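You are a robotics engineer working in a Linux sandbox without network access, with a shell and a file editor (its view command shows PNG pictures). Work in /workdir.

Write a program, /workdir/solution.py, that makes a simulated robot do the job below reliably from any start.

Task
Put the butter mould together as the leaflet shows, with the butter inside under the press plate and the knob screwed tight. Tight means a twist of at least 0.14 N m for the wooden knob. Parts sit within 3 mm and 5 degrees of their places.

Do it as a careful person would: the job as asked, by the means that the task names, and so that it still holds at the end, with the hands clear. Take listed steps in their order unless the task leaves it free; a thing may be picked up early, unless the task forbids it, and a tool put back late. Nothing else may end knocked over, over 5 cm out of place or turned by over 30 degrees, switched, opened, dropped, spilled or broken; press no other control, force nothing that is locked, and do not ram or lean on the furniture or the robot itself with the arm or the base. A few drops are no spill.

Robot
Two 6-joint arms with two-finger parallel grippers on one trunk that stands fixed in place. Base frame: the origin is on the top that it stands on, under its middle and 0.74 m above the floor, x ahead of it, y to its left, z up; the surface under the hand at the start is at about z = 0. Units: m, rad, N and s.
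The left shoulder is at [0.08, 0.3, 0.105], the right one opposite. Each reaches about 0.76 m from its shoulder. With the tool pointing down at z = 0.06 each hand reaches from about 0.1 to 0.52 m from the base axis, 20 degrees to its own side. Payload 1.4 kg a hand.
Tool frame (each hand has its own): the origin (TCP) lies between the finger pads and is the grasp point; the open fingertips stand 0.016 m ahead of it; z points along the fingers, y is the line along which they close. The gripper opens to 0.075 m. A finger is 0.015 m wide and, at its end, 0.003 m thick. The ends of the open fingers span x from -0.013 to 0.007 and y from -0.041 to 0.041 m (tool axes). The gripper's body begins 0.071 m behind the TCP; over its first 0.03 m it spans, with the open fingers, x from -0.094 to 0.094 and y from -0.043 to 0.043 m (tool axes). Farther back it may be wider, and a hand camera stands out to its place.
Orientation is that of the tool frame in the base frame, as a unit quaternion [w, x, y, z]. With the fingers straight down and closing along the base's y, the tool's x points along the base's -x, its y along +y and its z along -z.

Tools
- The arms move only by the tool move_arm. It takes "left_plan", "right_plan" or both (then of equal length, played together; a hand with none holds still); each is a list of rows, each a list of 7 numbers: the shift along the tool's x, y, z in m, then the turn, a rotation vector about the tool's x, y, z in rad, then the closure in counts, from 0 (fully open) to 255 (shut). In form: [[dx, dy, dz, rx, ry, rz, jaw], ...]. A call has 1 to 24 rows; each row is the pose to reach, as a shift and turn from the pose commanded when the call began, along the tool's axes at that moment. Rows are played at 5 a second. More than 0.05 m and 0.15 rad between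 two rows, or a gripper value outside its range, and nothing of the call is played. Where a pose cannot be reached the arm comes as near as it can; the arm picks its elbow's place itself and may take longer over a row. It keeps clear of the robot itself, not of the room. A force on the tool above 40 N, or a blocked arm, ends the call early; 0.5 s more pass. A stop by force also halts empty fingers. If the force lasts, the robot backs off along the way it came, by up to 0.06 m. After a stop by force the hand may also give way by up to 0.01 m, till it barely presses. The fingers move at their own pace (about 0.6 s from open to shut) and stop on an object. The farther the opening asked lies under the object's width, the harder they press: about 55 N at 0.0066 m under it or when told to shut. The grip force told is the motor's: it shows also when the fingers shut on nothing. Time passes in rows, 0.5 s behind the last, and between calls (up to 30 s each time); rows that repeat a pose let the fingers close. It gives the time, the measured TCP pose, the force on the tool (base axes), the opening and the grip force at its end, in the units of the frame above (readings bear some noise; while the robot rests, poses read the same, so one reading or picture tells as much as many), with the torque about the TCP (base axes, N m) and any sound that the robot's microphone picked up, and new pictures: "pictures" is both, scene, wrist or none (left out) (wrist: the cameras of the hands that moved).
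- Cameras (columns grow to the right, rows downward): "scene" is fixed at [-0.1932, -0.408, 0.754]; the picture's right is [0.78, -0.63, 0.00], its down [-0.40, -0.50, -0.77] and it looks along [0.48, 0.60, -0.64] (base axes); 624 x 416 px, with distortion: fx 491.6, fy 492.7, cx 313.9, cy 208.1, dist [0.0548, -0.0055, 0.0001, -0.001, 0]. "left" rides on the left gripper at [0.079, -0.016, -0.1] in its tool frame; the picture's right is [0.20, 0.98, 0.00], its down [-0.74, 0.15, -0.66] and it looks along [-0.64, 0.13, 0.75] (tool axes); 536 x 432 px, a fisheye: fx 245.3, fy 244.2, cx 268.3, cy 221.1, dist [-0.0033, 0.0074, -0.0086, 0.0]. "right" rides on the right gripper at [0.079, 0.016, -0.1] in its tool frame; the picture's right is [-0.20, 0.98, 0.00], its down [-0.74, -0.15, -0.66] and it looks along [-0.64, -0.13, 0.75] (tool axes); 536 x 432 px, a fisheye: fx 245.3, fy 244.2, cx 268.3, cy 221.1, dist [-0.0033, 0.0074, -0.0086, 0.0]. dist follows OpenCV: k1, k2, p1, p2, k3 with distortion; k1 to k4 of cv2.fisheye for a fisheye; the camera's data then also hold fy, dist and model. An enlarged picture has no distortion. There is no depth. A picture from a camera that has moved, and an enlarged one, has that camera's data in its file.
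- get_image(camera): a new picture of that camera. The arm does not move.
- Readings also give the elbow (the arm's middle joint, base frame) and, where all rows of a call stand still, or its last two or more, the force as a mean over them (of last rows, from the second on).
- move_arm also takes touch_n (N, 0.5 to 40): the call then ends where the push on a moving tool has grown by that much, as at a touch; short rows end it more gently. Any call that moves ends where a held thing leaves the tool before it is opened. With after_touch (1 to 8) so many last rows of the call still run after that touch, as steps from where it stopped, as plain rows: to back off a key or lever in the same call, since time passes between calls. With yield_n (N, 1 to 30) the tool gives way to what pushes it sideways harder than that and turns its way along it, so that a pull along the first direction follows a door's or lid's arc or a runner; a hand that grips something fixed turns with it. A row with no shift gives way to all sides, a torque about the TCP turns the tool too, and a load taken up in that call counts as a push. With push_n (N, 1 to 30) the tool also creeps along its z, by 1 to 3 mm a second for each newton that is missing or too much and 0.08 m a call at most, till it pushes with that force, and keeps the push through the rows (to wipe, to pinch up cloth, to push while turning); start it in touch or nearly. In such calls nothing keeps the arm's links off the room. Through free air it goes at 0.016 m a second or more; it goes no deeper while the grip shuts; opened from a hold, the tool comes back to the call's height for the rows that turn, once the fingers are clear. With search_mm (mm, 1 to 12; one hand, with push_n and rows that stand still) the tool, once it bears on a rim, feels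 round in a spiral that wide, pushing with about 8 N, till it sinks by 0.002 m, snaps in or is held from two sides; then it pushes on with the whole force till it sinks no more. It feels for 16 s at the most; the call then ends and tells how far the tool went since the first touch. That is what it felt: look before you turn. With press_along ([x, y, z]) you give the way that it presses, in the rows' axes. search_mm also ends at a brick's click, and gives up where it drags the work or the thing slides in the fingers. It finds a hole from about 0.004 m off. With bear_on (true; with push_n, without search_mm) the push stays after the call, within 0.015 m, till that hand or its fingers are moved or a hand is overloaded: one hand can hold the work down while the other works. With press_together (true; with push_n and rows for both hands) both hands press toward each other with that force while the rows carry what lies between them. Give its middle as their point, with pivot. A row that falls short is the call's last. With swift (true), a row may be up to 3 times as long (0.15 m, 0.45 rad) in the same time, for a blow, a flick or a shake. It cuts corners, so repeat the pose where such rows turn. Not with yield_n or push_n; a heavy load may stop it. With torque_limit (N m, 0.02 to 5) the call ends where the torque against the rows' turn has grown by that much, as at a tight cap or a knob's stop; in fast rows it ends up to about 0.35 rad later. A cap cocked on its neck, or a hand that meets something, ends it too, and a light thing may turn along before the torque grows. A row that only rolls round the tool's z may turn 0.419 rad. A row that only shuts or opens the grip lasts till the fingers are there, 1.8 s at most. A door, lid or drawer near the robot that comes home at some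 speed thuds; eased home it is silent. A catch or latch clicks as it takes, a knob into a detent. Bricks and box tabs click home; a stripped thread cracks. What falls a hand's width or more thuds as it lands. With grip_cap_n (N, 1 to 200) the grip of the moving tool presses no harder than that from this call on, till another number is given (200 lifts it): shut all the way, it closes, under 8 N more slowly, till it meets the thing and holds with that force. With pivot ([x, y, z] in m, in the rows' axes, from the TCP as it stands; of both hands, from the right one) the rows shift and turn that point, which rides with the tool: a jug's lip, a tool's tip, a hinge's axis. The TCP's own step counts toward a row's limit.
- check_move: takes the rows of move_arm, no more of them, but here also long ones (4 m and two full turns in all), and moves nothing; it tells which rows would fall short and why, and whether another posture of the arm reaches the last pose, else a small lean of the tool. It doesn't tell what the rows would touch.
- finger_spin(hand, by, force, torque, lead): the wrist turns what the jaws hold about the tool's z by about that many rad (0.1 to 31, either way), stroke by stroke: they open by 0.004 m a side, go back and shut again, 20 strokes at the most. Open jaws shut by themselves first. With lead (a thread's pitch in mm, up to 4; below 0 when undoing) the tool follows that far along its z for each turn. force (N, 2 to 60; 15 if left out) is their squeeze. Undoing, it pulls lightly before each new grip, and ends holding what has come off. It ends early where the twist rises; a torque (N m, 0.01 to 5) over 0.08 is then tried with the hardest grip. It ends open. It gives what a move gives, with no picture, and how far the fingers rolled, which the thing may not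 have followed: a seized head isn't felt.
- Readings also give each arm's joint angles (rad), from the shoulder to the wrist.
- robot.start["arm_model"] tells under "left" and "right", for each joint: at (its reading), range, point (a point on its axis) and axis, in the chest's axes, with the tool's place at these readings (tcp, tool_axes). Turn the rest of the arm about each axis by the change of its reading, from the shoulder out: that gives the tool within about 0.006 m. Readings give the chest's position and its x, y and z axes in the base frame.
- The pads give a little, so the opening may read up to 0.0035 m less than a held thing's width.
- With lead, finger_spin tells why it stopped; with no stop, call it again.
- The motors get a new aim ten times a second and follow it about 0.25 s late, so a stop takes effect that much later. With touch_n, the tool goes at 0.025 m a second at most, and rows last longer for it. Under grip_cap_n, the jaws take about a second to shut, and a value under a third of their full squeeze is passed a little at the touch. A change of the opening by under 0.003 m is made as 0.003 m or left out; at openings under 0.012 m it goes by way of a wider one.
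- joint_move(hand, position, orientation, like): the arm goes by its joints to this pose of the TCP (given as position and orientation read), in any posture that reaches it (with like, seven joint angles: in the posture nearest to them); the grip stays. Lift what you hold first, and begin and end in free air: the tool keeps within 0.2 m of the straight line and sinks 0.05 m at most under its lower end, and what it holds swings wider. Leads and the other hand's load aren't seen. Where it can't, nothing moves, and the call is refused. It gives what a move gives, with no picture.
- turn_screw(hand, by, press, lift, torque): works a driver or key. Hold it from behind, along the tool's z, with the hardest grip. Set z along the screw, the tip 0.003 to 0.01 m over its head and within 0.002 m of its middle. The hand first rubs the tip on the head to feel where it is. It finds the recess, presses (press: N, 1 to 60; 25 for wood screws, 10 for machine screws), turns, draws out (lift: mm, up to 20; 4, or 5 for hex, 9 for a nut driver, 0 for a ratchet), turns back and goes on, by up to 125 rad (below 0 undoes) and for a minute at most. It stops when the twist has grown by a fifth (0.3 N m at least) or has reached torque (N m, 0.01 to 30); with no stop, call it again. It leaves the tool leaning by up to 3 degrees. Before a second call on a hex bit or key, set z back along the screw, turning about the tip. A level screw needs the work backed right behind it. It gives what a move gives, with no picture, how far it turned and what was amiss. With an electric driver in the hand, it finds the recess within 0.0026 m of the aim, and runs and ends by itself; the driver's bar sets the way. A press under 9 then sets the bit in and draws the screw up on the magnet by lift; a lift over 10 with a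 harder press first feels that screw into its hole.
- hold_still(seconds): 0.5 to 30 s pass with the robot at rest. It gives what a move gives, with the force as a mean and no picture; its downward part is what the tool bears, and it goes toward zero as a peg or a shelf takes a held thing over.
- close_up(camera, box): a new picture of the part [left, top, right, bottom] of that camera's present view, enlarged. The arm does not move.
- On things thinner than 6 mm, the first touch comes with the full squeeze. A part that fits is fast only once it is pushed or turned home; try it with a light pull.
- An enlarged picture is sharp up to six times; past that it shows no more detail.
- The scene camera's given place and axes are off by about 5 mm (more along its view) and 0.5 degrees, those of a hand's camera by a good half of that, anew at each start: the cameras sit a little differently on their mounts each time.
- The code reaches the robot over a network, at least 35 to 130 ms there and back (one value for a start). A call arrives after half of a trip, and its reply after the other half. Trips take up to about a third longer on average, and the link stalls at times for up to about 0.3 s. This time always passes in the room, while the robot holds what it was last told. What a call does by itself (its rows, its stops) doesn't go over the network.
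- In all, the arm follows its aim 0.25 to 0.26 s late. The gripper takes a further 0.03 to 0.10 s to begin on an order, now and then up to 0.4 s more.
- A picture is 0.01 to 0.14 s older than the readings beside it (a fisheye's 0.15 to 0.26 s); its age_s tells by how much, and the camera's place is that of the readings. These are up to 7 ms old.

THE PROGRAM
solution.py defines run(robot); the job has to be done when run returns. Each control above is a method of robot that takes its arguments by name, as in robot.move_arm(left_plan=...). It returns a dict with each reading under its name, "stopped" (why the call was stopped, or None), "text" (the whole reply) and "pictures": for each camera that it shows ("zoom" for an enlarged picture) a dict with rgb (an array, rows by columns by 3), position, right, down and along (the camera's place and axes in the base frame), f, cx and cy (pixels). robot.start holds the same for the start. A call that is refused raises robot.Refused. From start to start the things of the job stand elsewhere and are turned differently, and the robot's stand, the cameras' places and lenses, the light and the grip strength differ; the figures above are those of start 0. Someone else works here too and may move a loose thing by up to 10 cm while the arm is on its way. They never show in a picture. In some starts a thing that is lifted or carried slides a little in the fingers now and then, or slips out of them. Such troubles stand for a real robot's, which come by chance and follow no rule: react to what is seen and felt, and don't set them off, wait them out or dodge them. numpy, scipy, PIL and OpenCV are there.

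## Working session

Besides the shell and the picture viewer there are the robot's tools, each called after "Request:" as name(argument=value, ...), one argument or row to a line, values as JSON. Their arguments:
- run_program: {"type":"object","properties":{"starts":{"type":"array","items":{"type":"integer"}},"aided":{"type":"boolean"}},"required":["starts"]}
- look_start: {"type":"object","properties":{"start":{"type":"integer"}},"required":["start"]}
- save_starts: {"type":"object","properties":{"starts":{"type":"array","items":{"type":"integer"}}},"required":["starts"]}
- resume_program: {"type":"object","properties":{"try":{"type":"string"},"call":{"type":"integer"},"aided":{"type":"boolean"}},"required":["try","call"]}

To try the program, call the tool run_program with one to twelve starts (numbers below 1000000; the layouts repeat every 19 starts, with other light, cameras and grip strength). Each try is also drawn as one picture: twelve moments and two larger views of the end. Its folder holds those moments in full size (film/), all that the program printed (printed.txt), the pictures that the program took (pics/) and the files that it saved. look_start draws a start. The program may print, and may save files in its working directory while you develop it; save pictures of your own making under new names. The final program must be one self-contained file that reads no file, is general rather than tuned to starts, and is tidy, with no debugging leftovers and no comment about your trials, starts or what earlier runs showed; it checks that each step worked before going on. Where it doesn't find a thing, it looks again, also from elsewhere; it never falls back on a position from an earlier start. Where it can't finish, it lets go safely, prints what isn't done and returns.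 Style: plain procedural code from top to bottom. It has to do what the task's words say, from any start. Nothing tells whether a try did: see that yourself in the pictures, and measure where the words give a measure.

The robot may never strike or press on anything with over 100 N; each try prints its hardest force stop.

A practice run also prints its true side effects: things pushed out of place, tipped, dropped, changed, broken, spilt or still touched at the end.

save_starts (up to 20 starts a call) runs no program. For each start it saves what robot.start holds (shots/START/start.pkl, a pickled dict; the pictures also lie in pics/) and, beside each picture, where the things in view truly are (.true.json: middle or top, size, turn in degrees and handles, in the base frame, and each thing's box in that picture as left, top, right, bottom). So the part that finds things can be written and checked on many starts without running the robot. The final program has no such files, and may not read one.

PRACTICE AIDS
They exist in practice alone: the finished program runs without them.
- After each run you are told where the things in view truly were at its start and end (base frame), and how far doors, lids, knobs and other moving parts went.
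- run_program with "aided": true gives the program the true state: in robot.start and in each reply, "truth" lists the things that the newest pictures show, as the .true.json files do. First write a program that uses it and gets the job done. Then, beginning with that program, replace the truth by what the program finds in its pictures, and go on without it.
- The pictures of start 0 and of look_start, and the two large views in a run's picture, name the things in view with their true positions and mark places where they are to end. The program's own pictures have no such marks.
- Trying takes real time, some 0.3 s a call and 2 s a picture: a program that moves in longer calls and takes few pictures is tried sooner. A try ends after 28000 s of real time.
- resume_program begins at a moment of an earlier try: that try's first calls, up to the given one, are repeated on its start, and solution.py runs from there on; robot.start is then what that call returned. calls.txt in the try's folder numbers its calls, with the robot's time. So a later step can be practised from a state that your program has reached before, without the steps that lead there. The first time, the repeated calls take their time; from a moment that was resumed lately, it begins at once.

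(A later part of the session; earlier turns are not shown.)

```bash
cd /workdir; cat src/a_shapes.py; cat src/b_vision.py
```

```text
"""Puts the butter mould together: sides, ends, clamps, butter, press plate, knob.

Every part has an edge model that is fitted to the hand cameras' pictures.  A first
look round finds the parts and calibrates both arms.  Each part is then picked up,
lined up with its place by sight, felt home, and checked before the next one.
Poses are 4 x 4 matrices in the base frame, in metres; shapes are given in millimetres.
"""
import itertools
from types import SimpleNamespace

import cv2
import numpy as np
from scipy.linalg import eigh
from scipy.optimize import least_squares
from scipy.spatial import ConvexHull
from scipy.spatial.transform import Rotation

MM = 1e-3
DEG = np.pi / 180
HANDS = ('left', 'right')
RANDOM = np.random.default_rng(0)


class Trouble(Exception):
    """A step did not work out; the text says why."""


# ---------------------------------------------------------------- poses

def pose(rotation=np.eye(3), position=(0, 0, 0)):
    T = np.eye(4)
    T[:3, :3] = rotation
    T[:3, 3] = position
    return T


def shift(x=0.0, y=0.0, z=0.0):
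    return pose(position=(x, y, z))


def turn(axis, angle):
    """Rotation(s) about the x, y or z axis (0, 1, 2)."""
    T = np.tile(np.eye(4), np.shape(angle) + (1, 1))
    i, j = (axis + 1) % 3, (axis + 2) % 3
    T[..., i, i] = T[..., j, j] = np.cos(angle)
    T[..., j, i] = np.sin(angle)
    T[..., i, j] = -np.sin(angle)
    return T


def flat(x, y, z, yaw):
    """Upright pose(s) at a place, turned by yaw."""
    x, y, z, yaw = np.broadcast_arrays(x, y, z, yaw)
    T = turn(2, yaw)
    T[..., :3, 3] = np.stack([x, y, z], -1)
    return T


def inv(T):
    return np.linalg.inv(T)


def moved(T, points):
    return points @ np.swapaxes(T[..., :3, :3], -1, -2) + (T[:3, 3] if T.ndim == 2 else T[..., None, :3, 3])


def from_step(step):
    """Pose from a shift and a rotation vector."""
    return pose(Rotation.from_rotvec(step[3:]).as_matrix(), step[:3])


def to_step(T):
    return np.r_[T[:3, 3], Rotation.from_matrix(T[:3, :3]).as_rotvec()]


def about(point, T):
    """The motion T carried out about a point instead of the origin."""
    return shift(*point) @ T @ shift(*-np.asarray(point))


def unit(v):
    return v / (np.linalg.norm(v, axis=-1, keepdims=True) + 1e-12)


def yaw_of(T):
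    return np.arctan2(T[1, 0] - T[0, 1], T[0, 0] + T[1, 1])


def spread(mm, degrees):
    """Sizes for the three shifts and the three turns of a step."""
    return np.r_[np.broadcast_to(mm, 3) * MM, np.broadcast_to(degrees, 3) * DEG]


QUARTER_TURNS = np.array([pose(R) for R in Rotation.create_group('O').as_matrix().round()])


# ---------------------------------------------------------------- shapes
# A shape holds samples of its edges (point, direction, the normals of the two faces
# that meet there, length, colour, the radius it is rounded to) and the convex pieces that it is made of.

# Mean and spread of each material: log brightness, log red/green, log green/blue,
# all taken against the table top's own.
COLOURS = {
    'table': ((-0.1, 0.0, 0.0), (0.4, 0.03, 0.04)),
    'wood': ((0.0, 0.1, 0.2), (0.45, 0.05, 0.065)),
    'walnut': ((-0.7, 0.15, 0.04), (0.45, 0.08, 0.1)),
    'red': ((-0.65, 0.78, -0.03), (0.5, 0.22, 0.12)),
    'yellow': ((0.3, -0.02, 0.47), (0.35, 0.05, 0.13)),
    'slate': ((-0.5, -0.22, -0.23), (0.4, 0.045, 0.05)),
    'white': ((0.45, -0.11, -0.09), (0.3, 0.04, 0.06)),
    'black': ((-1.5, -0.18, -0.22), (0.4, 0.07, 0.09)),
}
COLOUR = {name: i for i, name in enumerate(COLOURS)}
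EDGE_KEYS = ('point', 'along', 'face1', 'face2', 'length', 'smooth', 'colour', 'radius')


def make_shape(edges, pieces):
    shape = {key: np.array(values) for key, values in zip(EDGE_KEYS, zip(*edges))}
    shape['pieces'] = pieces
    return with_planes(shape)


def with_planes(shape):
    planes = [np.unique(ConvexHull(piece).equations.round(7), axis=0) for piece in shape['pieces']]
    shape['planes'] = np.vstack(planes)
    shape['first'] = np.cumsum([0] + [len(p) for p in planes[:-1]])
    shape['corners'] = np.vstack(shape['pieces'])
    shape['middle'] = (shape['corners'].min(0) + shape['corners'].max(0)) / 2
    return shape


def box_corners(box):
    return np.array(list(itertools.product(*np.reshape(box, (3, 2))))) * MM


def mirrored(x0, x1, y0, y1, z0, z1):
    """A box with its mirror images in x and y."""
    return list({(*sorted((a * x0, a * x1)), *sorted((b * y0, b * y1)), z0, z1)
                 for a in (1, -1) for b in (1, -1)})


def joined_boxes(boxes, colour, radius=0.8):
    """The shape that some boxes (x0, x1, y0, y1, z0, z1) make together, with its outer edges rounded."""
    spans = np.reshape(boxes, (-1, 3, 2)).astype(float)
    grid = [np.unique(spans[:, axis]) for axis in range(3)]
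    cells = np.stack(np.meshgrid(*[(g[1:] + g[:-1]) / 2 for g in grid], indexing='ij'), -1)[..., None, :]
    full = np.pad(((cells > spans[..., 0]) & (cells < spans[..., 1])).all(-1).any(-1), 1)
    edges = []
    for a in range(3):
        b, c = (a + 1) % 3, (a + 2) % 3
        for j, k in itertools.product(range(len(grid[b])), range(len(grid[c]))):
            round_line = full.transpose(a, b, c)[1:-1, j:j + 2, k:k + 2].reshape(-1, 4)
            i = 0
            for solid, stretch in itertools.groupby(map(tuple, round_line)):
                n = len(list(stretch))
                low, high = grid[a][i] + 0.7, grid[a][i + n] - 0.7
                i += n
                if sum(solid) in (1, 3):
                    out = np.array(solid, float) @ [[1, 1], [1, -1], [-1, 1], [-1, -1]]
                    count = max(1, round((high - low) / 1.5))
                    for s in low + (np.arange(count) + 0.5) * (high - low) / count:
                        point = np.roll([s, grid[b][j], grid[c][k]], a) * MM
                        edges.append((point, np.eye(3)[a], np.eye(3)[b] * out[0], np.eye(3)[c] * out[1],
                                      (high - low) / count * MM, False, COLOUR[colour],
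                                      radius * MM * (sum(solid) == 1)))
    return make_shape(edges, [box_corners(box) for box in boxes])


def turned(profile, rims, colour):
    """A shape of revolution about z from its (radius, height) profile; rims lists its sharp corners."""
    profile = np.array([(0, profile[0][1]), *profile, (0, profile[-1][1])]) * MM
    slopes = unit(np.diff(profile, axis=0))
    normals = [np.array([dz, 0, -dr]) for dr, dz in slopes]
    step = 6 * DEG
    edges = []
    for i in rims:
        radius, z = profile[i + 1]
        for R in turn(2, np.arange(60) * step)[:, :3, :3]:
            edges.append((R @ [radius, 0, z], R[:, 1], R @ normals[i], R @ normals[i + 1],
                          radius * step, False, COLOUR[colour], 0))
    pieces = []
    half = turn(2, step / 2)[:3, :3]
    for i in range(1, len(profile) - 2):
        length = np.linalg.norm(profile[i + 1] - profile[i])
        count = max(1, round(length / (2 * MM)))
        for R in turn(2, np.arange(60) * step)[:, :3, :3]:
            for s in (np.arange(count) + 0.5) / count:
                radius, z = profile[i] + s * (profile[i + 1] - profile[i])
                edges.append((R @ [radius, 0, z], R @ [slopes[i, 0], 0, slopes[i, 1]], R @ half @ normals[i],
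                              R @ half.T @ normals[i], length / count, True, COLOUR[colour], 0))
        pieces.append(np.array([R @ [radius, 0, z] for radius, z in profile[i:i + 2]
                                for R in turn(2, np.arange(12) * 30 * DEG)[:, :3, :3]]))
    return make_shape(edges, pieces)


def combined(members):
    """One rigid shape from (shape, pose) pairs."""
    shape = {key: np.concatenate([s[key] for s, _ in members]) for key in EDGE_KEYS[4:]}
    shape['point'] = np.vstack([moved(T, s['point']) for s, T in members])
    for key in ('along', 'face1', 'face2'):
        shape[key] = np.vstack([s[key] @ T[:3, :3].T for s, T in members])
    shape['pieces'] = [moved(T, piece) for s, T in members for piece in s['pieces']]
    return with_planes(shape)


def slotted_board(x, y, z, floor, slot_x, slot_y0, slot_y1, colour):
    """A board with two slots along x."""
    return joined_boxes([(-x, x, -y, y, 0, floor), (-x, x, -slot_y0, slot_y0, 0, z)]
                        + mirrored(-x, x, slot_y1, y, 0, z) + mirrored(slot_x, x, -y, y, 0, z), colour)


# Each part's origin is the middle of its foot; x runs along it, the fingers close along y.
# A side has its grooves on the +y face.
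SHAPES = {
    'base': slotted_board(120, 62, 22, 12, 100.4, 27.6, 42.4, 'wood'),
    'side holder': slotted_board(115, 55, 24, 10, 101, 22.1, 37.9, 'slate'),
    'end holder': slotted_board(45, 55, 24, 10, 33.6, 22.8, 37.2, 'slate'),
    'side': joined_boxes([(-100, 100, -7, 2, 0, 64), (-77.6, 77.6, -7, 2, 0, 70), (-59.6, 59.6, -7, 7, 0, 70)]
                         + mirrored(72.6, 100, -7, 7, 0, 64) + mirrored(72.6, 77.6, -7, 7, 0, 70)
                         + mirrored(93.2, 100, -7, 7, 0, 70), 'wood'),
    'end': joined_boxes([(-32.5, 32.5, -6, 6, 0, 60)], 'wood'),
    'clamp': joined_boxes([(-55, 55, -7, 7, 25, 40)] + mirrored(43, 55, -7, 7, 0, 40), 'walnut'),
    'butter': joined_boxes([(-56.3, 56.3, -24.2, 24.2, 0.8, 49.2)], 'yellow', 3),
    'plate': combined([(joined_boxes([(-59, 59, -27, 27, 0, 20)], 'wood', 0.5), np.eye(4)),
                       (turned([(4, 20), (4, 32)], (0, 1), 'yellow'), np.eye(4))]),
    'knob': turned([(13, 0), (12.5, 6), (9, 14), (16, 20), (16, 33), (12, 38)], (0, 3, 4, 5), 'red'),
    'dish': joined_boxes([(-80, 80, -50, 50, 0, 4)], 'white'),
}
AT_GROOVE = abs(abs(SHAPES['side']['point'][:, 0]) - 0.0661) < 0.0067
SHAPES['grooves'] = SHAPES['side'] | {key: SHAPES['side'][key][AT_GROOVE] for key in EDGE_KEYS}
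IN_HOLDER = (shift(0, -0.03, 0.01), shift(0, 0.03, 0.01))
for board in ('side', 'end'):
    SHAPES[board + 's'] = combined([(SHAPES[board + ' holder'], np.eye(4))] + [(SHAPES[board], T) for T in IN_HOLDER])


def hand_shape(width):
    """The fingers and the gripper's body in the tool frame, for an opening."""
    finger = np.array([(x, y, z) for xs, ys, z in (((-7, 6), (0, 3), 16), ((-15, 7), (0, 5.5), -4),
                                                   ((-62, 9), (0, 23), -54), ((-75, 9), (0, 24), -70))
                       for x in xs for y in ys]) * MM + (0, width / 2, 0)
    return with_planes({'pieces': [finger, finger * (1, -1, 1), box_corners((-85, 9, -48, 48, -100, -64))]})


def hidden_by(shape, points, eye):
    """Which points (in the shape's frame) the shape hides from the eye."""
    normals, offsets = shape['planes'][:, :3], shape['planes'][:, 3]
    height = points @ normals.T + offsets
    rate = (eye @ normals.T + offsets) - height
    rate[np.abs(rate) < 1e-12] = 1e-12
    t = -height / rate
    enter = np.maximum.reduceat(np.where(rate < 0, t, 0), shape['first'], axis=1)
    leave = np.minimum.reduceat(np.where(rate > 0, t, 1), shape['first'], axis=1)
    return (np.maximum(enter, 0) < np.minimum(leave, 1)).any(1)


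def gap_to(shape, points):
    """Roughly how far each point (in the shape's frame) lies outside the shape."""
    height = points @ shape['planes'][:, :3].T + shape['planes'][:, 3]
    return np.maximum.reduceat(height, shape['first'], axis=-1).min(-1)


# ---------------------------------------------------------------- pictures
# A view holds the pictures taken from one place (the whole one first, then enlarged
# ones), the camera's pose, and the shapes with poses that may hide things from it.

def camera_pose(picture):
    u, _, vt = np.linalg.svd(np.c_[picture['right'], picture['down'], picture['along']])
    return pose(u @ vt, picture['position'])


def project(picture, points):
    """Pixels of points given in the camera's frame."""
    x, y, z = points[..., 0], points[..., 1], points[..., 2]
    if picture.get('model') == 'fisheye':
        radius = np.hypot(x, y) + 1e-12
        angle = np.arctan2(radius, z)
        scale = angle * np.polyval([*picture['dist'][::-1], 1], angle ** 2) / radius
        x, y = x * scale, y * scale
    else:
        x, y = x / np.maximum(z, 1e-3), y / np.maximum(z, 1e-3)
        if picture.get('model'):
            k1, k2, p1, p2, k3 = picture['dist']
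            r2 = np.minimum(x * x + y * y, 2)
            scale = 1 + r2 * (k1 + r2 * (k2 + r2 * k3))
            x, y = (x * scale + 2 * p1 * x * y + p2 * (r2 + 2 * x * x),
                    y * scale + 2 * p2 * x * y + p1 * (r2 + 2 * y * y))
    return np.stack([picture['f'] * x + picture['cx'], picture.get('fy', picture['f']) * y + picture['cy']], -1)


def in_picture(picture, pixels, margin=3):
    rows, columns = picture['rgb'].shape[:2]
    u, v = pixels[..., 0], pixels[..., 1]
    inside = (u > margin) & (v > margin) & (u < columns - 1 - margin) & (v < rows - 1 - margin)
    if picture.get('model') == 'fisheye':
        inside &= np.hypot(u - picture['cx'], v - picture['cy']) < columns / 2 - 6 - margin
    return inside


def sample(image, pixels):
    pixels = pixels.astype(np.float32)
    return cv2.remap(image, pixels[..., 0], pixels[..., 1], cv2.INTER_LINEAR, borderMode=cv2.BORDER_REPLICATE)


def tints(picture):
    """Log brightness and the two log colour ratios of each pixel."""
    light = np.log(cv2.GaussianBlur(picture['rgb'].astype(np.float32), (0, 0), 0.8) + 4)
    return np.dstack([light.mean(2), light[..., 0] - light[..., 1], light[..., 1] - light[..., 2]])


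def table_tint(views):
    """The commonest warm tint on the work top, as these views of one camera show it."""
    spots = np.stack(np.meshgrid(np.arange(0.08, 0.58, 0.01), np.arange(-0.55, 0.7, 0.01), [0]), -1).reshape(-1, 3)
    seen = []
    for view in views:
        picture = view['pictures'][0]
        pixels = project(picture, moved(inv(view['camera']), spots))
        seen.append(sample(tints(picture), pixels[None, in_picture(picture, pixels)])[0])
    seen = np.vstack(seen)
    seen = seen[(seen[:, 1] > 0.04) & (seen[:, 0] > 3.3)]
    bins = np.arange(0, 0.6, 0.01)
    counts = cv2.GaussianBlur(np.histogram2d(seen[:, 1], seen[:, 2], [bins, bins])[0], (0, 0), 2)
    mode = bins[list(np.unravel_index(counts.argmax(), counts.shape))] + 0.005
    return np.median(seen[(np.abs(seen[:, 1:] - mode) < 0.04).all(1)], 0)


def materials(view, picture):
    """For each pixel, how likely each of the materials is."""
    if 'materials' not in picture:
        tint = tints(picture) - np.float32(view['arm'].table)
        odds = np.array([(1 + cv2.transform(((tint - mean) / width) ** 2, np.ones((1, 3))) / 8) ** np.float32(-5.5)
                         / width.prod() for mean, width in np.float32(list(COLOURS.values()))])
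        picture['materials'] = np.float16(odds / (odds.sum(0) + np.float32(1e-3)))
    return picture['materials']


def material_at(maps, colour, pixels):
    u = np.clip(pixels[..., 0] + 0.5, 0, maps.shape[2] - 1).astype(int)
    v = np.clip(pixels[..., 1] + 0.5, 0, maps.shape[1] - 1).astype(int)
    return np.float32(maps[colour, v, u])


def unhidden(view, points, others):
    """Which points (in the base frame) neither the hand nor the other things hide."""
    free = np.ones(len(points), bool)
    for shape, T in list(others) + view['screens']:
        back = inv(T)
        free[free] = ~hidden_by(shape, moved(back, points[free]), moved(back, view['camera'][:3, 3]))
    return free


# ---------------------------------------------------------------- fitting shapes to pictures

def edge_marks(view, pictures, shape, T, others, reach):
    """Looks across each visible edge of the shape, in the sharpest picture that shows it.

    Gives, for each sample, how a small step of the shape moves it across its edge (in
    pixels), and the offsets and strengths of the picture's edges within reach pixels.
    """
    in_camera = inv(view['camera']) @ T
    to_eye = inv(in_camera)[:3, 3] - shape['point']
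    facing1, facing2 = (to_eye * shape['face1']).sum(1), (to_eye * shape['face2']).sum(1)
    front1, front2 = facing1 > 0, facing2 > 0
    index = np.nonzero(np.where(shape['smooth'], front1 != front2, front1 | front2))[0]
    bulge = unit(shape['face1'] * abs(facing2)[:, None] + shape['face2'] * abs(facing1)[:, None])
    rounded = shape['point'] + shape['radius'][:, None] * (bulge - shape['face1'] - shape['face2'])
    points = moved(in_camera, rounded[index])
    ahead = points + 1e-4 * shape['along'][index] @ in_camera[:3, :3].T
    best, scale = np.full(len(index), -1), np.zeros(len(index))
    for k, picture in enumerate(pictures):
        pixels = project(picture, points)
        stretch = np.linalg.norm(project(picture, ahead) - pixels, axis=1) / 1e-4
        better = in_picture(picture, pixels) & (points[:, 2] > 0.01) & (stretch > scale)
        best[better], scale[better] = k, stretch[better]
    travel = np.cumsum(scale * shape['length'][index])
    spacing = max(4.0, travel[-1] / 900)
    used = (best >= 0) & (np.diff(travel // spacing, prepend=0) > 0)
    outward = shape['face1'][index] + shape['face2'][index]
    used[used] = unhidden(view, moved(T, shape['point'][index] + 1e-4 * outward)[used], [(shape, T), *others])
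    marks = []
    for k, picture in enumerate(pictures):
        mine = used & (best == k)
        if not mine.any():
            continue
        i = index[mine]
        pixels = project(picture, points[mine])
        slope = np.stack([project(picture, points[mine] + 1e-5 * axis) - pixels
                          for axis in in_camera[:3, :3].T], -1) / 1e-5
        tangent = unit(np.einsum('nij,nj->ni', slope, shape['along'][i]))
        normal = np.c_[-tangent[:, 1], tangent[:, 0]]
        normal *= np.where(np.einsum('ni,nij,nj->n', normal, slope, outward[mine]) < 0, -1, 1)[:, None]
        across = np.einsum('ni,nij->nj', normal, slope)
        offsets = np.arange(-reach - 4, reach + 4.1, 0.5)
        line = pixels[:, None] + offsets[:, None] * normal[:, None]
        if 'light' not in picture:
            picture['light'] = np.log(cv2.GaussianBlur(picture['rgb'].astype(np.float32), (0, 0), 0.6) + 12)
        light = sum(sample(picture['light'], line + s * tangent[:, None]) for s in (-2.2, -0.7, 0.7, 2.2)) / 4
        change = np.linalg.norm(light[:, 9:-7] - light[:, 7:-9], axis=-1)
        before, middle, after = change[:, :-2], change[:, 1:-1], change[:, 2:]
        floor = 0.035 ** 2 + (4 * np.percentile(change, 25)) ** 2
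        own = material_at(materials(view, picture), shape['colour'][i][:, None], line)
        sums = np.cumsum(own, axis=1)
        inside, outside = (sums[:, 7:-11] - sums[:, 1:-17]) / 6, (sums[:, 16:-2] - sums[:, 10:-8]) / 6
        outline = (front1 != front2)[i][:, None]
        strength = middle ** 2 / (middle ** 2 + floor) * (middle >= before) * (middle > after)
        weight = strength * np.where(outline, 0.15 + 0.35 * inside + 0.5 * inside * (1 - outside), 0.15 + 0.35 * inside)
        place = offsets[9:-9] + 0.25 * (before - after) / np.minimum(before - 2 * middle + after, -1e-9)
        top = np.argsort(-weight, axis=1)[:, :5]
        marks.append((np.c_[across, np.cross(shape['point'][i], across)],
                      *(np.take_along_axis(a, top, 1) for a in (place, weight, strength * (0.3 + 0.7 * inside)))))
    return [np.vstack(part) for part in zip(*marks)]


def converge(marks, steps, prior, origin, blurs):
    """Draws each of some steps toward the nearest edges; gives the steps, their scores and information."""
    across, place, weight, _ = marks
    for blur in blurs:
        miss = place - (steps @ across.T)[..., None]
        match = weight * np.exp(-0.5 * (miss / blur) ** 2)
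        share = match / (match.sum(-1, keepdims=True) + 0.12)
        noise = 2 * max(blur, 0.8) ** 2
        information = (across.T * share.sum(-1)[:, None]) @ across / noise
        pull = (share * miss).sum(-1) @ across / noise + (origin - steps) @ prior
        steps = steps + np.linalg.solve(information + prior, pull[..., None])[..., 0]
    scores = match.max(-1).sum(-1) - 0.5 * ((steps - origin) @ prior * (steps - origin)).sum(-1)
    return steps, scores, information


def fit(view, shape, guess, doubt, others=(), widely=True):
    """Fits a shape's pose to a view.

    doubt is how far the guess may be off: three shifts and three turns along the shape's
    own axes.  Gives the pose, the share of its edges that the pictures bear out, the
    number of edge samples, the information that they give, and the ways that they face.
    """
    prior = np.diag(doubt ** -2)
    T = guess
    whole, every = view['pictures'][:1], view['pictures']
    rounds = [(whole, 18, 2.5), (whole, 7, 1.2)] * widely + [(whole, 3, 0)]
    rounds += [(every, 12, 2), (every, 5, 0)] * (len(every) > 1) + [(every, 5, 0)]
    for pictures, reach, blur in rounds:
        marks = edge_marks(view, pictures, shape, T, others, reach)
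        if not marks or len(marks[0]) < 15:
            return {'pose': guess, 'match': 0.0, 'count': 0, 'ways': np.zeros((2, 3, 3))}
        across, place, weight, strength = marks
        origin = to_step(inv(T) @ guess)
        steps = np.zeros((1, 6))
        if blur:
            width = np.linalg.cholesky(inv(prior + across.T @ across / len(across) / (0.45 * reach) ** 2))
            steps = np.r_[steps, RANDOM.normal(size=(700, 6)) @ width.T * RANDOM.uniform(0.2, 1, (700, 1))]
            miss = np.float32(place[::2]) - np.float32(steps @ across[::2].T)[..., None]
            scores = (np.float32(weight[::2]) / (1 + (miss / np.float32(blur)) ** 2)).max(-1).sum(-1)
            steps = steps[np.r_[0, np.argsort(-scores)[:15]]]
        blurs = [b for b in (3, 2.5, 2, 1.6) if b <= 1.4 * blur] + [1.4, 1.2, 1, 0.9, 0.8, 0.8]
        steps, scores, information = converge(marks, steps, prior, origin, blurs)
        best = scores.argmax()
        T = T @ from_step(steps[best])
    miss = place - (across @ steps[best])[:, None]
    match = (strength * np.exp(-0.5 * (miss / 1.2) ** 2)).max(1)
    ways = unit(across[:, :3])
    return {'pose': T, 'match': match.mean(), 'count': len(across), 'information': information[best],
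            'ways': np.array([ways.T * match @ ways, ways.T @ ways])}


def weakest(*fits):
    """The match that some fits have in the direction in which their edges bear the shape out least."""
    borne, asked = sum(found['ways'] for found in fits)
    return eigh(borne, asked + 0.5 * np.eye(3), eigvals_only=True)[0]


def evidence(found):
    """How many more of a fit's edge samples are borne out than chance would bear out."""
    return (found['match'] - 0.25) * found['count']


def outline_maps(view, others):
    """Blurred materials of the view's whole picture, and where the hand and the other things leave it clear."""
    picture = view['pictures'][0]
    clear = in_picture(picture, np.stack(np.indices(picture['rgb'].shape[:2])[::-1], -1)).astype(np.uint8)
    for shape, T in view['screens'] + list(others):
        for piece in shape['pieces']:
            points = moved(inv(view['camera']) @ T, piece[::len(piece) // 17 + 1])
            shares = np.linspace(0, 1, 5)[:, None, None, None]
            mixed = (points[:, None] + shares * (points - points[:, None])).reshape(-1, 3)
            pixels = project(picture, mixed[mixed[:, 2] > 0])
            if len(pixels):
                cv2.fillConvexPoly(clear, cv2.convexHull(np.clip(pixels, -2000, 2000).astype(np.int32)), 0)
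    blurred = [cv2.GaussianBlur(np.float32(material), (0, 0), 1.2) for material in materials(view, picture)]
    return np.array(blurred + [clear], np.float16)


def outline_scores(views, shape, poses, depth):
    """How well the shape's colour fills its outline, and ends there, at each of the poses."""
    sharp = np.nonzero(~shape['smooth'])[0]
    travel = np.cumsum(shape['length'][sharp])
    i = sharp[np.searchsorted(travel, (np.arange(130) + 0.5) / 130 * travel[-1])]
    point, along, face1, face2, colour = (shape[key][i] for key in ('point', 'along', 'face1', 'face2', 'colour'))
    gained, seen, most = np.zeros((3, len(poses)))
    for view, maps in views:
        picture = view['pictures'][0]
        in_camera = inv(view['camera']) @ poses
        to_eye = inv(in_camera)[:, None, :3, 3] - point
        h, s = np.nonzero(((to_eye * face1).sum(-1) > 0) != ((to_eye * face2).sum(-1) > 0))
        out = np.cross(along[s], unit(to_eye[h, s]))
        length = np.linalg.norm(out, axis=1)
        out = unit(out) * np.sign((out * (face1 + face2)[s]).sum(1))[:, None] * depth
        pair = project(picture, moved(in_camera[h], point[s, None] + out[:, None] * [[-1], [1]]))
        near = np.minimum(1, picture['f'] / 900 / np.linalg.norm(to_eye[h, s], axis=1)) ** 2
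        clear = length * material_at(maps, -1, pair).min(1)
        inside, outside = material_at(maps, colour[s, None], pair).T
        paper = material_at(maps, COLOUR['white'], pair[:, 1]) * (colour[s] != COLOUR['yellow'])
        whole = np.bincount(h, length, len(poses)) + 1e-9
        gained += np.bincount(h, near * clear * (inside * (1 - paper) - outside), len(poses)) / whole
        seen += np.bincount(h, near * clear, len(poses)) / whole
        most = np.maximum(most, np.bincount(h, near, len(poses)) / (np.bincount(h, minlength=len(poses)) + 1e-9))
    return gained / np.maximum(seen, 0.6 * most + 1e-3)


def filled(views, shape, points):
    """How much of the shape's colour the views show at each set of points."""
    total, weight = np.zeros((2, len(points)))
    for view, maps in views:
        pixels = project(view['pictures'][0], moved(inv(view['camera']), points))
        clear = material_at(maps, -1, pixels)
        total += (sum(material_at(maps, colour, pixels) for colour in np.unique(shape['colour'])) * clear).sum(1)
        weight += clear.sum(1)
    return total / np.maximum(weight, 0.5 * points.shape[1])


def find(views, shape, rests, area, others, count, jitter):
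    """The likeliest poses, with scores, of a shape that lies in about one of the poses rests, shifted on the table.

    area is (x0, x1, y0, y1); jitter is how far the pose may lie from those tried.
    """
    views = [(view, outline_maps(view, others)) for view in views]
    spots = np.stack(np.meshgrid(np.arange(*area[:2], 0.007), np.arange(*area[2:], 0.007), [0]), -1).reshape(-1, 3)
    top = np.median(moved(rests, shape['corners'])[..., 2].max(1))
    spots = spots[filled(views, shape, spots[:, None] + np.linspace(0.1, 0.9, 5)[:, None] * (0, 0, top)) > 0.08]
    if not len(spots):
        return []
    middles = np.array([piece.mean(0) for piece in shape['pieces']])
    probes = shape['point'][::len(shape['point']) // 14 + 1]
    probes = moved(rests, 0.75 * probes + 0.25 * middles[np.linalg.norm(probes[:, None] - middles, axis=-1).argmin(1)])
    pairs = RANDOM.permutation(len(spots) * len(rests))[:200000]
    fills = np.concatenate([filled(views, shape, spots[some // len(rests), None] + probes[some % len(rests)])
                            for some in np.array_split(pairs, len(pairs) // 10000 + 1)])
    where, how = np.divmod(pairs[np.argsort(-fills)[:1000 + 250 * count]], len(rests))
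    poses = flat(*spots[where].T, 0) @ rests[how]
    scores = outline_scores(views, shape, poses, 0.006)
    found = []
    while len(found) < count and scores.max() > 0.1:
        T = poses[scores.argmax()]
        near = np.linalg.norm((poses - T)[:, :3] @ np.r_[shape['middle'], 1], axis=1) < 0.03
        scores[near & (poses[:, 2, :3] @ T[2, :3] > 0.9)] = 0
        for size in (1, 1, 0.7, 0.5, 0.3, 0.2):
            steps = RANDOM.normal(size=(40, 6)) * size * jitter
            tried = np.array([T] + [about(moved(T, shape['middle']), from_step(step)) @ T for step in steps])
            score = outline_scores(views, shape, tried, 0.003 + 0.002 * size)
            T = tried[score.argmax()]
        found.append((score.max(), T))
    return sorted(found, key=lambda pair: -pair[0])
```

```bash
cd /workdir; grep -n "SEEK\|Trouble\|INSPECT\|CHAOS\|pick" runs/087_start3/full.txt | cut -c1-220; ls runs/087_start3 | head -150; cat dev/t_crowd.py; cat src/z_debug.py
```

```text
2:pick side left pitch 0.1 width 0.014 
17:INSPECT side 0.56 250 -0.6 [ 0.8  0.7 -1.9  0.4 -0.7 -0.1] [('true 0', 0)]
21:pick side left pitch 0.1 width 0.014 relay
31:pick side left pitch 0.0 width 0.014 
38:Trouble: the side slipped out of the fingers.
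41:SEEK side 3 0.62 (0.65) [226.9 152.3  16.4] [-0.1  1.   0.1] ('err', array([-0.8,  0.5,  1.4]), 'tilt', 86, 'vs 87')
43:SEEK side 3 0.56 (0.59) [226.8 152.5  15.1] [-0.1  1.   0.1] ('err', array([-0.9,  0.7,  0.4]), 'tilt', 86, 'vs 86')
44:pick side left pitch 0.0 width 0.07 handover
58:pick side left pitch 0.0 width 0.014 
71:INSPECT side 0.58 271 0.1 [-0.2  0.2 -0.8 -0.1  0.5 -0.1] [('true 0', 0)]
75:pick end left pitch 0.5 width 0.012 
84:Trouble: the end slipped out of the fingers.
87:SEEK end 3 0.70 (0.68) [434.3 462.8   7.9] [-0.  1. -0.] ('err', array([ 1.4, -2. ,  0.8]), 'tilt', 90, 'vs 92')
89:SEEK end 3 0.66 (0.68) [378.7 485.9   5.3] [ 0.  1. -0.] ('err', array([ 1.6, -0.9, -0.8]), 'tilt', 90, 'vs 90')
90:pick end left pitch 0.6 width 0.065 relay
93:Trouble: the end lies another way round.
95:pick end left pitch 0.6 width 0.06 handover
100:Trouble: the end is not where it was.
103:SEEK end 3 0.67 (0.63) [377.6 483.6   5. ] [0. 1. 0.] ('err', array([ 0.6, -1.1, -0. ]), 'tilt', 90, 'vs 88')
105:SEEK end 3 0.64 (0.64) [433.6 462.    5.4] [-0.  1.  0.] ('err', array([ 0.6, -1.3, -0.4]), 'tilt', 90, 'vs 90')
106:pick end left pitch 0.7 width 0.065 relay
114:pick end left pitch 0.0 width 0.012 
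125:INSPECT end 0.52 134 -0.0 [ 0.  -0.9 -0.1 -0.1  0.1 -0. ] [('true 0', 180)]
127:pick end left pitch 0.3 width 0.012 
139:INSPECT end 0.61 95 -0.5 [-0.   0.5 -0.5 -0.  -0.   0.2] [('true 0', 0)]
141:pick clamp left pitch 0.0 width 0.014 
152:INSPECT clamp 0.53 198 0.6 [-0.1 -0.5  0.3 -0.1  0.3  0.1] [('true 0', 0)]
154:pick clamp left pitch 0.2 width 0.014 
156:Trouble: the clamp is not where it was.
159:SEEK clamp 3 0.27 (0.32) [260.5 199.6   2. ] [-0.  1.  0.] ('err', array([-0.6,  0.6, -4.5]), 'tilt', 90, 'vs 89')
161:SEEK clamp 3 0.35 (0.36) [260.6 198.3   5.2] [ 0. -1.  0.] ('err', array([-0.5, -0.6, -1. ]), 'tilt', 90, 'vs 88')
163:SEEK clamp 16 0.46 (0.45) [259.9 198.6   6.1] [0. 1. 0.] ('err', array([-1.2, -0.3, -0.8]), 'tilt', 90, 'vs 90')
165:SEEK clamp 3 0.29 (0.31) [260.5 199.2   6.3] [-0. -1. -0.] ('err', array([-0.7,  0.4, -1.1]), 'tilt', 90, 'vs 91')
167:SEEK clamp 16 0.43 (0.43) [259.8 197.9   6.7] [ 0.  1. -0.] ('err', array([-1.3, -1. , -1. ]), 'tilt', 90, 'vs 92')
169:SEEK clamp 3 0.31 (0.31) [260.3 198.5   6. ] [-0. -1.  0.] ('err', array([-0.8, -0.5, -0.9]), 'tilt', 90, 'vs 90')
170:Trouble: the clamp is nowhere to be seen.
173:SEEK clamp 3 0.30 (0.36) [260.6 198.8   2.1] [ 0. -1.  0.] ('err', array([-0.6, -0. , -4.7]), 'tilt', 90, 'vs 89')
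175:SEEK clamp 3 0.36 (0.36) [260.6 198.9   6. ] [-0. -1.  0.] ('err', array([-0.5, -0. , -0.6]), 'tilt', 90, 'vs 89')
177:SEEK clamp 16 0.45 (0.45) [259.7 198.6   6.7] [0. 1. 0.] ('err', array([-1.4, -0.2, -0.3]), 'tilt', 90, 'vs 90')
179:SEEK clamp 3 0.31 (0.36) [259.9 199.4   4.6] [-0. -1.  0.] ('err', array([-1.3,  0.5, -1.4]), 'tilt', 90, 'vs 87')
181:SEEK clamp 16 0.41 (0.41) [262.5 383.6  51. ] [ 0. -0.  1.] ('err', array([ 0.6, -0.4, -1. ]), 'tilt', 0, 'vs 0')
183:SEEK clamp 3 0.52 (0.52) [262.2 383.6  51.7] [-0. -0.  1.] ('err', array([ 0.5, -0.5, -0.3]), 'tilt', 0, 'vs 1')
184:pick clamp left pitch 0.7 width 0.014 relay
192:pick clamp left pitch 0.2 width 0.014 
199:Trouble: the clamp slipped out of the fingers.
202:SEEK clamp 3 0.30 (0.36) [260.8 198.2   5.2] [0.  1.  0.1] ('err', array([-0.3, -0.7, -0.3]), 'tilt', 90, 'vs 86')
204:SEEK clamp 3 0.31 (0.35) [259.8 200.    5.2] [-0.  1. -0.] ('err', array([-1.3,  1.1, -2.1]), 'tilt', 90, 'vs 91')
206:SEEK clamp 16 0.48 (0.48) [318.3 178.   -0.7] [-0. -0.  1.] ('err', array([-0.6, -0.7, -0.8]), 'tilt', 0, 'vs 1')
208:SEEK clamp 3 0.35 (0.38) [260.3 198.8   5.4] [-0.  1.  0.] ('err', array([-0.9, -0.1, -1.1]), 'tilt', 90, 'vs 89')
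210:SEEK clamp 16 0.44 (0.45) [319.6 177.3  -1.5] [-0. -0.  1.] ('err', array([ 0.3, -1. , -1.5]), 'tilt', 0, 'vs 2')
212:SEEK clamp 3 0.37 (0.39) [319.2 176.1  -1.2] [-0. -0.  1.] ('err', array([-0.1, -2.1, -1.2]), 'tilt', 0, 'vs 3')
213:Trouble: the clamp is nowhere to be seen.
216:SEEK clamp 3 0.24 (0.32) [292.1 213.   39.5] [ 0.   0.1 -1. ] ('err', array([19.5, -0.6, 12.6]), 'tilt', 90, 'vs 176')
218:SEEK clamp 3 0.40 (0.40) [318.7 178.   -2.5] [ 0. -0.  1.] ('err', array([-0.5, -0.7, -2.5]), 'tilt', 0, 'vs 1')
219:pick clamp left pitch 0.2 width 0.014 
230:INSPECT clamp 0.53 253 -0.1 [-0.3 -0.3 -0.3 -0.  -0.2  0.1] [('true 0', 0)]
232:pick butter left pitch 0.2 width 0.05 
263:INSPECT butter 0.46 205 2.0 [ 0.  -0.6  1.3  0.2  0.7 -0.2] [('true 0', 0)]
265:pick plate left pitch 0.0 width 0.054 
277:INSPECT plate 0.55 267 -0.9 [-0.3  0.  -0.9 -0.  -0.   0.1] [('true 0', 0)]
279:pick knob left pitch 0.0 width 0.032 
290:INSPECT knob 0.60 184 7.2 [ 0.  -1.2  7.1 -0.1 -0.3  0.1] [('true 8', 0)]
293:INSPECT knob 0.61 186 8.5 [ 0.6 -0.7  8.4 -0.4 -0.   0.2] [('true 8', 0)]
311:INSPECT knob 0.53 158 -0.4 [ -0.4  -2.   -0.7  -1.2  -0.4 117.9] [('true 0', 0)]
butter1.pkl
calls.txt
clamp1.pkl
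clamp2.pkl
end1.pkl
end2.pkl
film
film.png
full.txt
k015_seek.pkl
k016_seek.pkl
k034_seek.pkl
k035_seek.pkl
k039_seek.pkl
k040_seek.pkl
k063_seek.pkl
k064_seek.pkl
k065_seek.pkl
k066_seek.pkl
k067_seek.pkl
k068_seek.pkl
k069_seek.pkl
k070_seek.pkl
k071_seek.pkl
k072_seek.pkl
k073_seek.pkl
k074_seek.pkl
k080_seek.pkl
k081_seek.pkl
k082_seek.pkl
k083_seek.pkl
k084_seek.pkl
k085_seek.pkl
k086_seek.pkl
k087_seek.pkl
knob1.pkl
pics
plate1.pkl
printed.txt
side1.pkl
side2.pkl
solution.py
trouble199.pkl
trouble219.pkl
trouble229.pkl
trouble358.pkl
trouble464.pkl
trouble604.pkl
trouble711.pkl
trouble98.pkl
v001_refit_side .jpg
v002_refit_side.jpg
v003_refit_side .jpg
v004_refit_side.jpg
v005_refit_side.jpg
v006_work_side.jpg
v007_work_side.jpg
v008_work_side.jpg
v009_insp_side.jpg
v010_refit_side .jpg
v011_refit_side.jpg
v012_refit_side.jpg
v013_refit_side.jpg
v014_refit_side.jpg
v015_seek_side.jpg
v016_seek_side.jpg
v017_refit_side.jpg
v018_refit_side.jpg
v019_refit_side.jpg
v020_refit_side.jpg
v021_refit_side.jpg
v022_refit_side.jpg
v023_refit_side.jpg
v024_refit_side.jpg
v025_work_side.jpg
v026_work_side.jpg
v027_work_side.jpg
v028_insp_side.jpg
v029_refit_end h.jpg
v030_refit_end.jpg
v031_refit_end h.jpg
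v032_refit_end.jpg
v033_refit_end.jpg
v034_seek_end.jpg
v035_seek_end.jpg
v036_refit_end.jpg
v037_refit_end.jpg
v038_refit_end.jpg
v039_seek_end.jpg
v040_seek_end.jpg
v041_refit_end.jpg
v042_refit_end.jpg
v043_refit_end.jpg
v044_refit_end.jpg
v045_work_end.jpg
v046_work_end.jpg
v047_work_end.jpg
v048_insp_end.jpg
v049_refit_end h.jpg
v050_refit_end.jpg
v051_refit_end.jpg
v052_work_end.jpg
v053_work_end.jpg
v054_work_end.jpg
v055_insp_end.jpg
v056_refit_clamp.jpg
v057_refit_clamp.jpg
v058_work_clamp.jpg
v059_work_clamp.jpg
v060_work_clamp.jpg
v061_insp_clamp.jpg
v062_refit_clamp.jpg
v063_seek_clamp.jpg
v064_seek_clamp.jpg
v065_seek_clamp.jpg
v066_seek_clamp.jpg
v067_seek_clamp.jpg
v068_seek_clamp.jpg
v069_seek_clamp.jpg
v070_seek_clamp.jpg
v071_seek_clamp.jpg
v072_seek_clamp.jpg
v073_seek_clamp.jpg
v074_seek_clamp.jpg
v075_refit_clamp.jpg
v076_refit_clamp.jpg
v077_refit_clamp.jpg
v078_refit_clamp.jpg
v079_refit_clamp.jpg
v080_seek_clamp.jpg
v081_seek_clamp.jpg
v082_seek_clamp.jpg
v083_seek_clamp.jpg
v084_seek_clamp.jpg
v085_seek_clamp.jpg
v086_seek_clamp.jpg
v087_seek_clamp.jpg
v088_refit_clamp.jpg
v089_refit_clamp.jpg
v090_work_clamp.jpg
v091_work_clamp.jpg
v092_work_clamp.jpg
v093_insp_clamp.jpg
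v094_refit_butte.jpg
v095_refit_butte.jpg
v096_work_butter.jpg
v097_work_butter.jpg
v098_work_butter.jpg
v099_work_butter.jpg
v100_work_butter.jpg
import sys;sys.path.insert(0,'/workdir/dev')
import sol,glob,io,contextlib
from sol import *
new=sol.crowding
def old(arm,T):
    centres, radii = np.array([(0.082, 0, -0.096), (-0.031, 0, -0.053)]), (0.12, 0.16)
    return (radii - np.linalg.norm(moved(T, centres) - arm.points[0], axis=-1)).max(-1, initial=0)
out,arms=pickle.load(open('/workdir/runs/085_start96/self.pkl','rb'))
y=np.array(['meet' in o[3] for o in out]);c=np.array([new(arms[HANDS.index(o[0])],o[2]) for o in out])
print([(m,int((y&(c<=m)).sum()),int((~y&(c>m)).sum())) for m in (0,.01,.02,.03)])
class U(pickle.Unpickler):
    def find_class(s,m,n): return getattr(sol,n) if m in('<run_path>','__main__') else super().find_class(m,n)
n=0
for s in range(73,92):
    d=glob.glob('/workdir/runs/07[78]_start%d'%s)[0]
    for name in 'side2 side1 end2 end1 clamp2 clamp1 butter1 plate1 knob1'.split():
        w=U(open(d+'/'+name+'.pkl','rb')).load()[1];kind=name[:-1]
        part=next(t for t in w.things if t.kind==kind)
        if part.lost: continue
        res=[]
        for f in (old,new):
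            sol.crowding=f;sol.RANDOM=np.random.default_rng(0);p=plan_move(w,part,[0])
            res.append(None if not p else (p.arm.hand,'%.1f'%np.arccos(-.9999*p.grasp.pose[2,2]),'relay' if p.place is None else 'c %.3f %.3f'%(new(p.arm,part.pose@p.grasp.pose),new(p.arm,w.mould.pose@p.place@p.grasp.pose))))
        n+=1
        if res[0]!=res[1]: print(s,name,res)
print(n)


def overlay(view, items, k=0, scale=1.0):
    pic=view['pictures'][k];im=cv2.resize(pic['rgb'],None,fx=scale,fy=scale,interpolation=cv2.INTER_CUBIC)
    for n,(shape,T) in enumerate(items):
        eye=moved(inv(T),view['camera'][:3,3])-shape['point'];f1=(eye*shape['face1']).sum(1)>0;f2=(eye*shape['face2']).sum(1)>0
        ok=np.where(shape['smooth'],f1!=f2,f1|f2);ok[1::2]&=shape['smooth'][1::2]
        X=moved(T,shape['point']+1e-4*(shape['face1']+shape['face2']))[ok];X=moved(T,shape['point'])[ok][unhidden(view,X,items)]
        X=moved(inv(view['camera']),X);X=X[X[:,2]>.01]
        for u,v in (project(pic,X)+.5)*scale-.5:
            if abs(u)<5000 and abs(v)<5000: cv2.circle(im,(int(u*16),int(v*16)),9,[(0,255,0),(0,255,255),(255,0,255)][n%3],-1,cv2.LINE_AA,4)
    return im


np.set_printoptions(suppress=True,linewidth=200,precision=1)
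SHOT=[0]
def snap(view,items,name):
    SHOT[0]+=1
    ims=[cv2.copyMakeBorder(overlay(view,items,k),0,536-p['rgb'].shape[0],0,0,0) for k,p in enumerate(view['pictures'])]
    cv2.imwrite('v%03d_%s.jpg'%(SHOT[0],name),np.hstack(ims)[...,::-1],[1,92])
def mmdeg(T): return to_step(T)/spread(1,1)
import pickle,sys,time,copy
KEEP=[False]
def bare(view):
    return dict(view,pictures=[{k:v for k,v in p.items() if k not in('tints','light','materials')} for p in view['pictures']])
def keep(name,view,*rest):
    if KEEP[0]: pickle.dump((bare(view),*rest),open('k%03d_%s.pkl'%(SHOT[0]+1,name),'wb'))
class Counted:
    def __init__(s,robot,n=0): s.r=robot;s.n=n;s.truth={};s.alltruth=[];s.last=robot.start
    def __getattr__(s,k):
        f=getattr(s.r,k)
        if not callable(f) or isinstance(f,type): return f
        def g(*a,**kw):
            s.n+=1;r=f(*a,**kw);s.last=r
            if r.get('truth'): s.truth=r['truth'];s.alltruth=(s.alltruth+[r['truth']])[-16:]
            if r.get('stopped') or 'heard' in r['text'].lower() or 'sound' in r['text'].lower(): print('   [call %d %s: %s | %s]'%(s.n,k,r.get('stopped'),[l for l in r['text'].splitlines() if 'heard' in l.lower() or 'sound' in l.lower()]))
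            return r
        return g
def checkpoint(world,name,*more,quiet=False):
    r=world.robot;world.robot=None
    for a in world.arms: a.lens={k:v for k,v in a.lens.items() if k not in('tints','light','materials')}
    pickle.dump((r.n,world,*more),open(name+'.pkl','wb'));world.robot=r
    print('CHECKPOINT',name,r.n,file=sys.stdout if quiet else sys.__stdout__)
def restore(robot,path):
    n,world,*more=pickle.load(open('/workdir/runs/'+path+'.pkl','rb'));world.robot=Counted(robot,n)
    for a in world.arms: a.barred=getattr(a,'barred',np.empty((0,6)));a.halted=getattr(a,'halted',False)
    return (world,*more)
def true_height(world,part,place):
    P=world.mould.pose@place;z=place[2,3]
    return [('true %.0f'%((t['foot_top_z'][0]-z)*1e3),t.get('tilt')) for t in world.robot.truth if part.kind in t['name'] and 'holder' not in t['name'] and 'dish' not in t['name'] and np.linalg.norm(t['centre'][:2]-P[:2,3])<.025]
def logged(f):
    def run(robot):
        out=sys.stdout;sys.stdout=open('full.txt','w',buffering=1)
        try: f(robot)
        finally: sys.stdout.close();sys.stdout=out
    return run
LIMIT=[4]
def true_near(world,thing,T):
    c=moved(T,thing.shape['middle']);k={'base':'mould base'}.get(thing.kind,thing.kind)
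    L=[t for t in world.robot.truth if k in t['name'] and 'holder' not in t['name'] and 'dish' not in t['name']]
    if not L: return None
    t=min(L,key=lambda t:np.linalg.norm(t['centre']-c));return 'err',(c-t['centre'])*1e3,'tilt',t.get('tilt'),'vs %.0f'%np.degrees(np.arccos(np.clip(T[2,2],-1,1)))
def keep_seek(world,views,thing,area,T):
    SHOT[0]+=1
    ims=[overlay(v,[(thing.shape,T)]) for v in views[:4]];ims+=[cv2.resize(overlay(views[1],[(thing.shape,T)],-1),(536,432))]*(len(ims)<4)
    cv2.imwrite('v%03d_seek_%s.jpg'%(SHOT[0],thing.kind),np.vstack([np.hstack(ims[:2]),np.hstack(ims[2:])])[...,::-1],[1,92])
    r=world.robot;world.robot=None
    pickle.dump((world,[bare(v) for v in views],thing,area,T,getattr(r,'alltruth',None)),open('k%03d_seek.pkl'%SHOT[0],'wb'));world.robot=r
def begin(robot):
    world=make_world(robot);survey(world);take_stock(world);return world
ALL=[]
```

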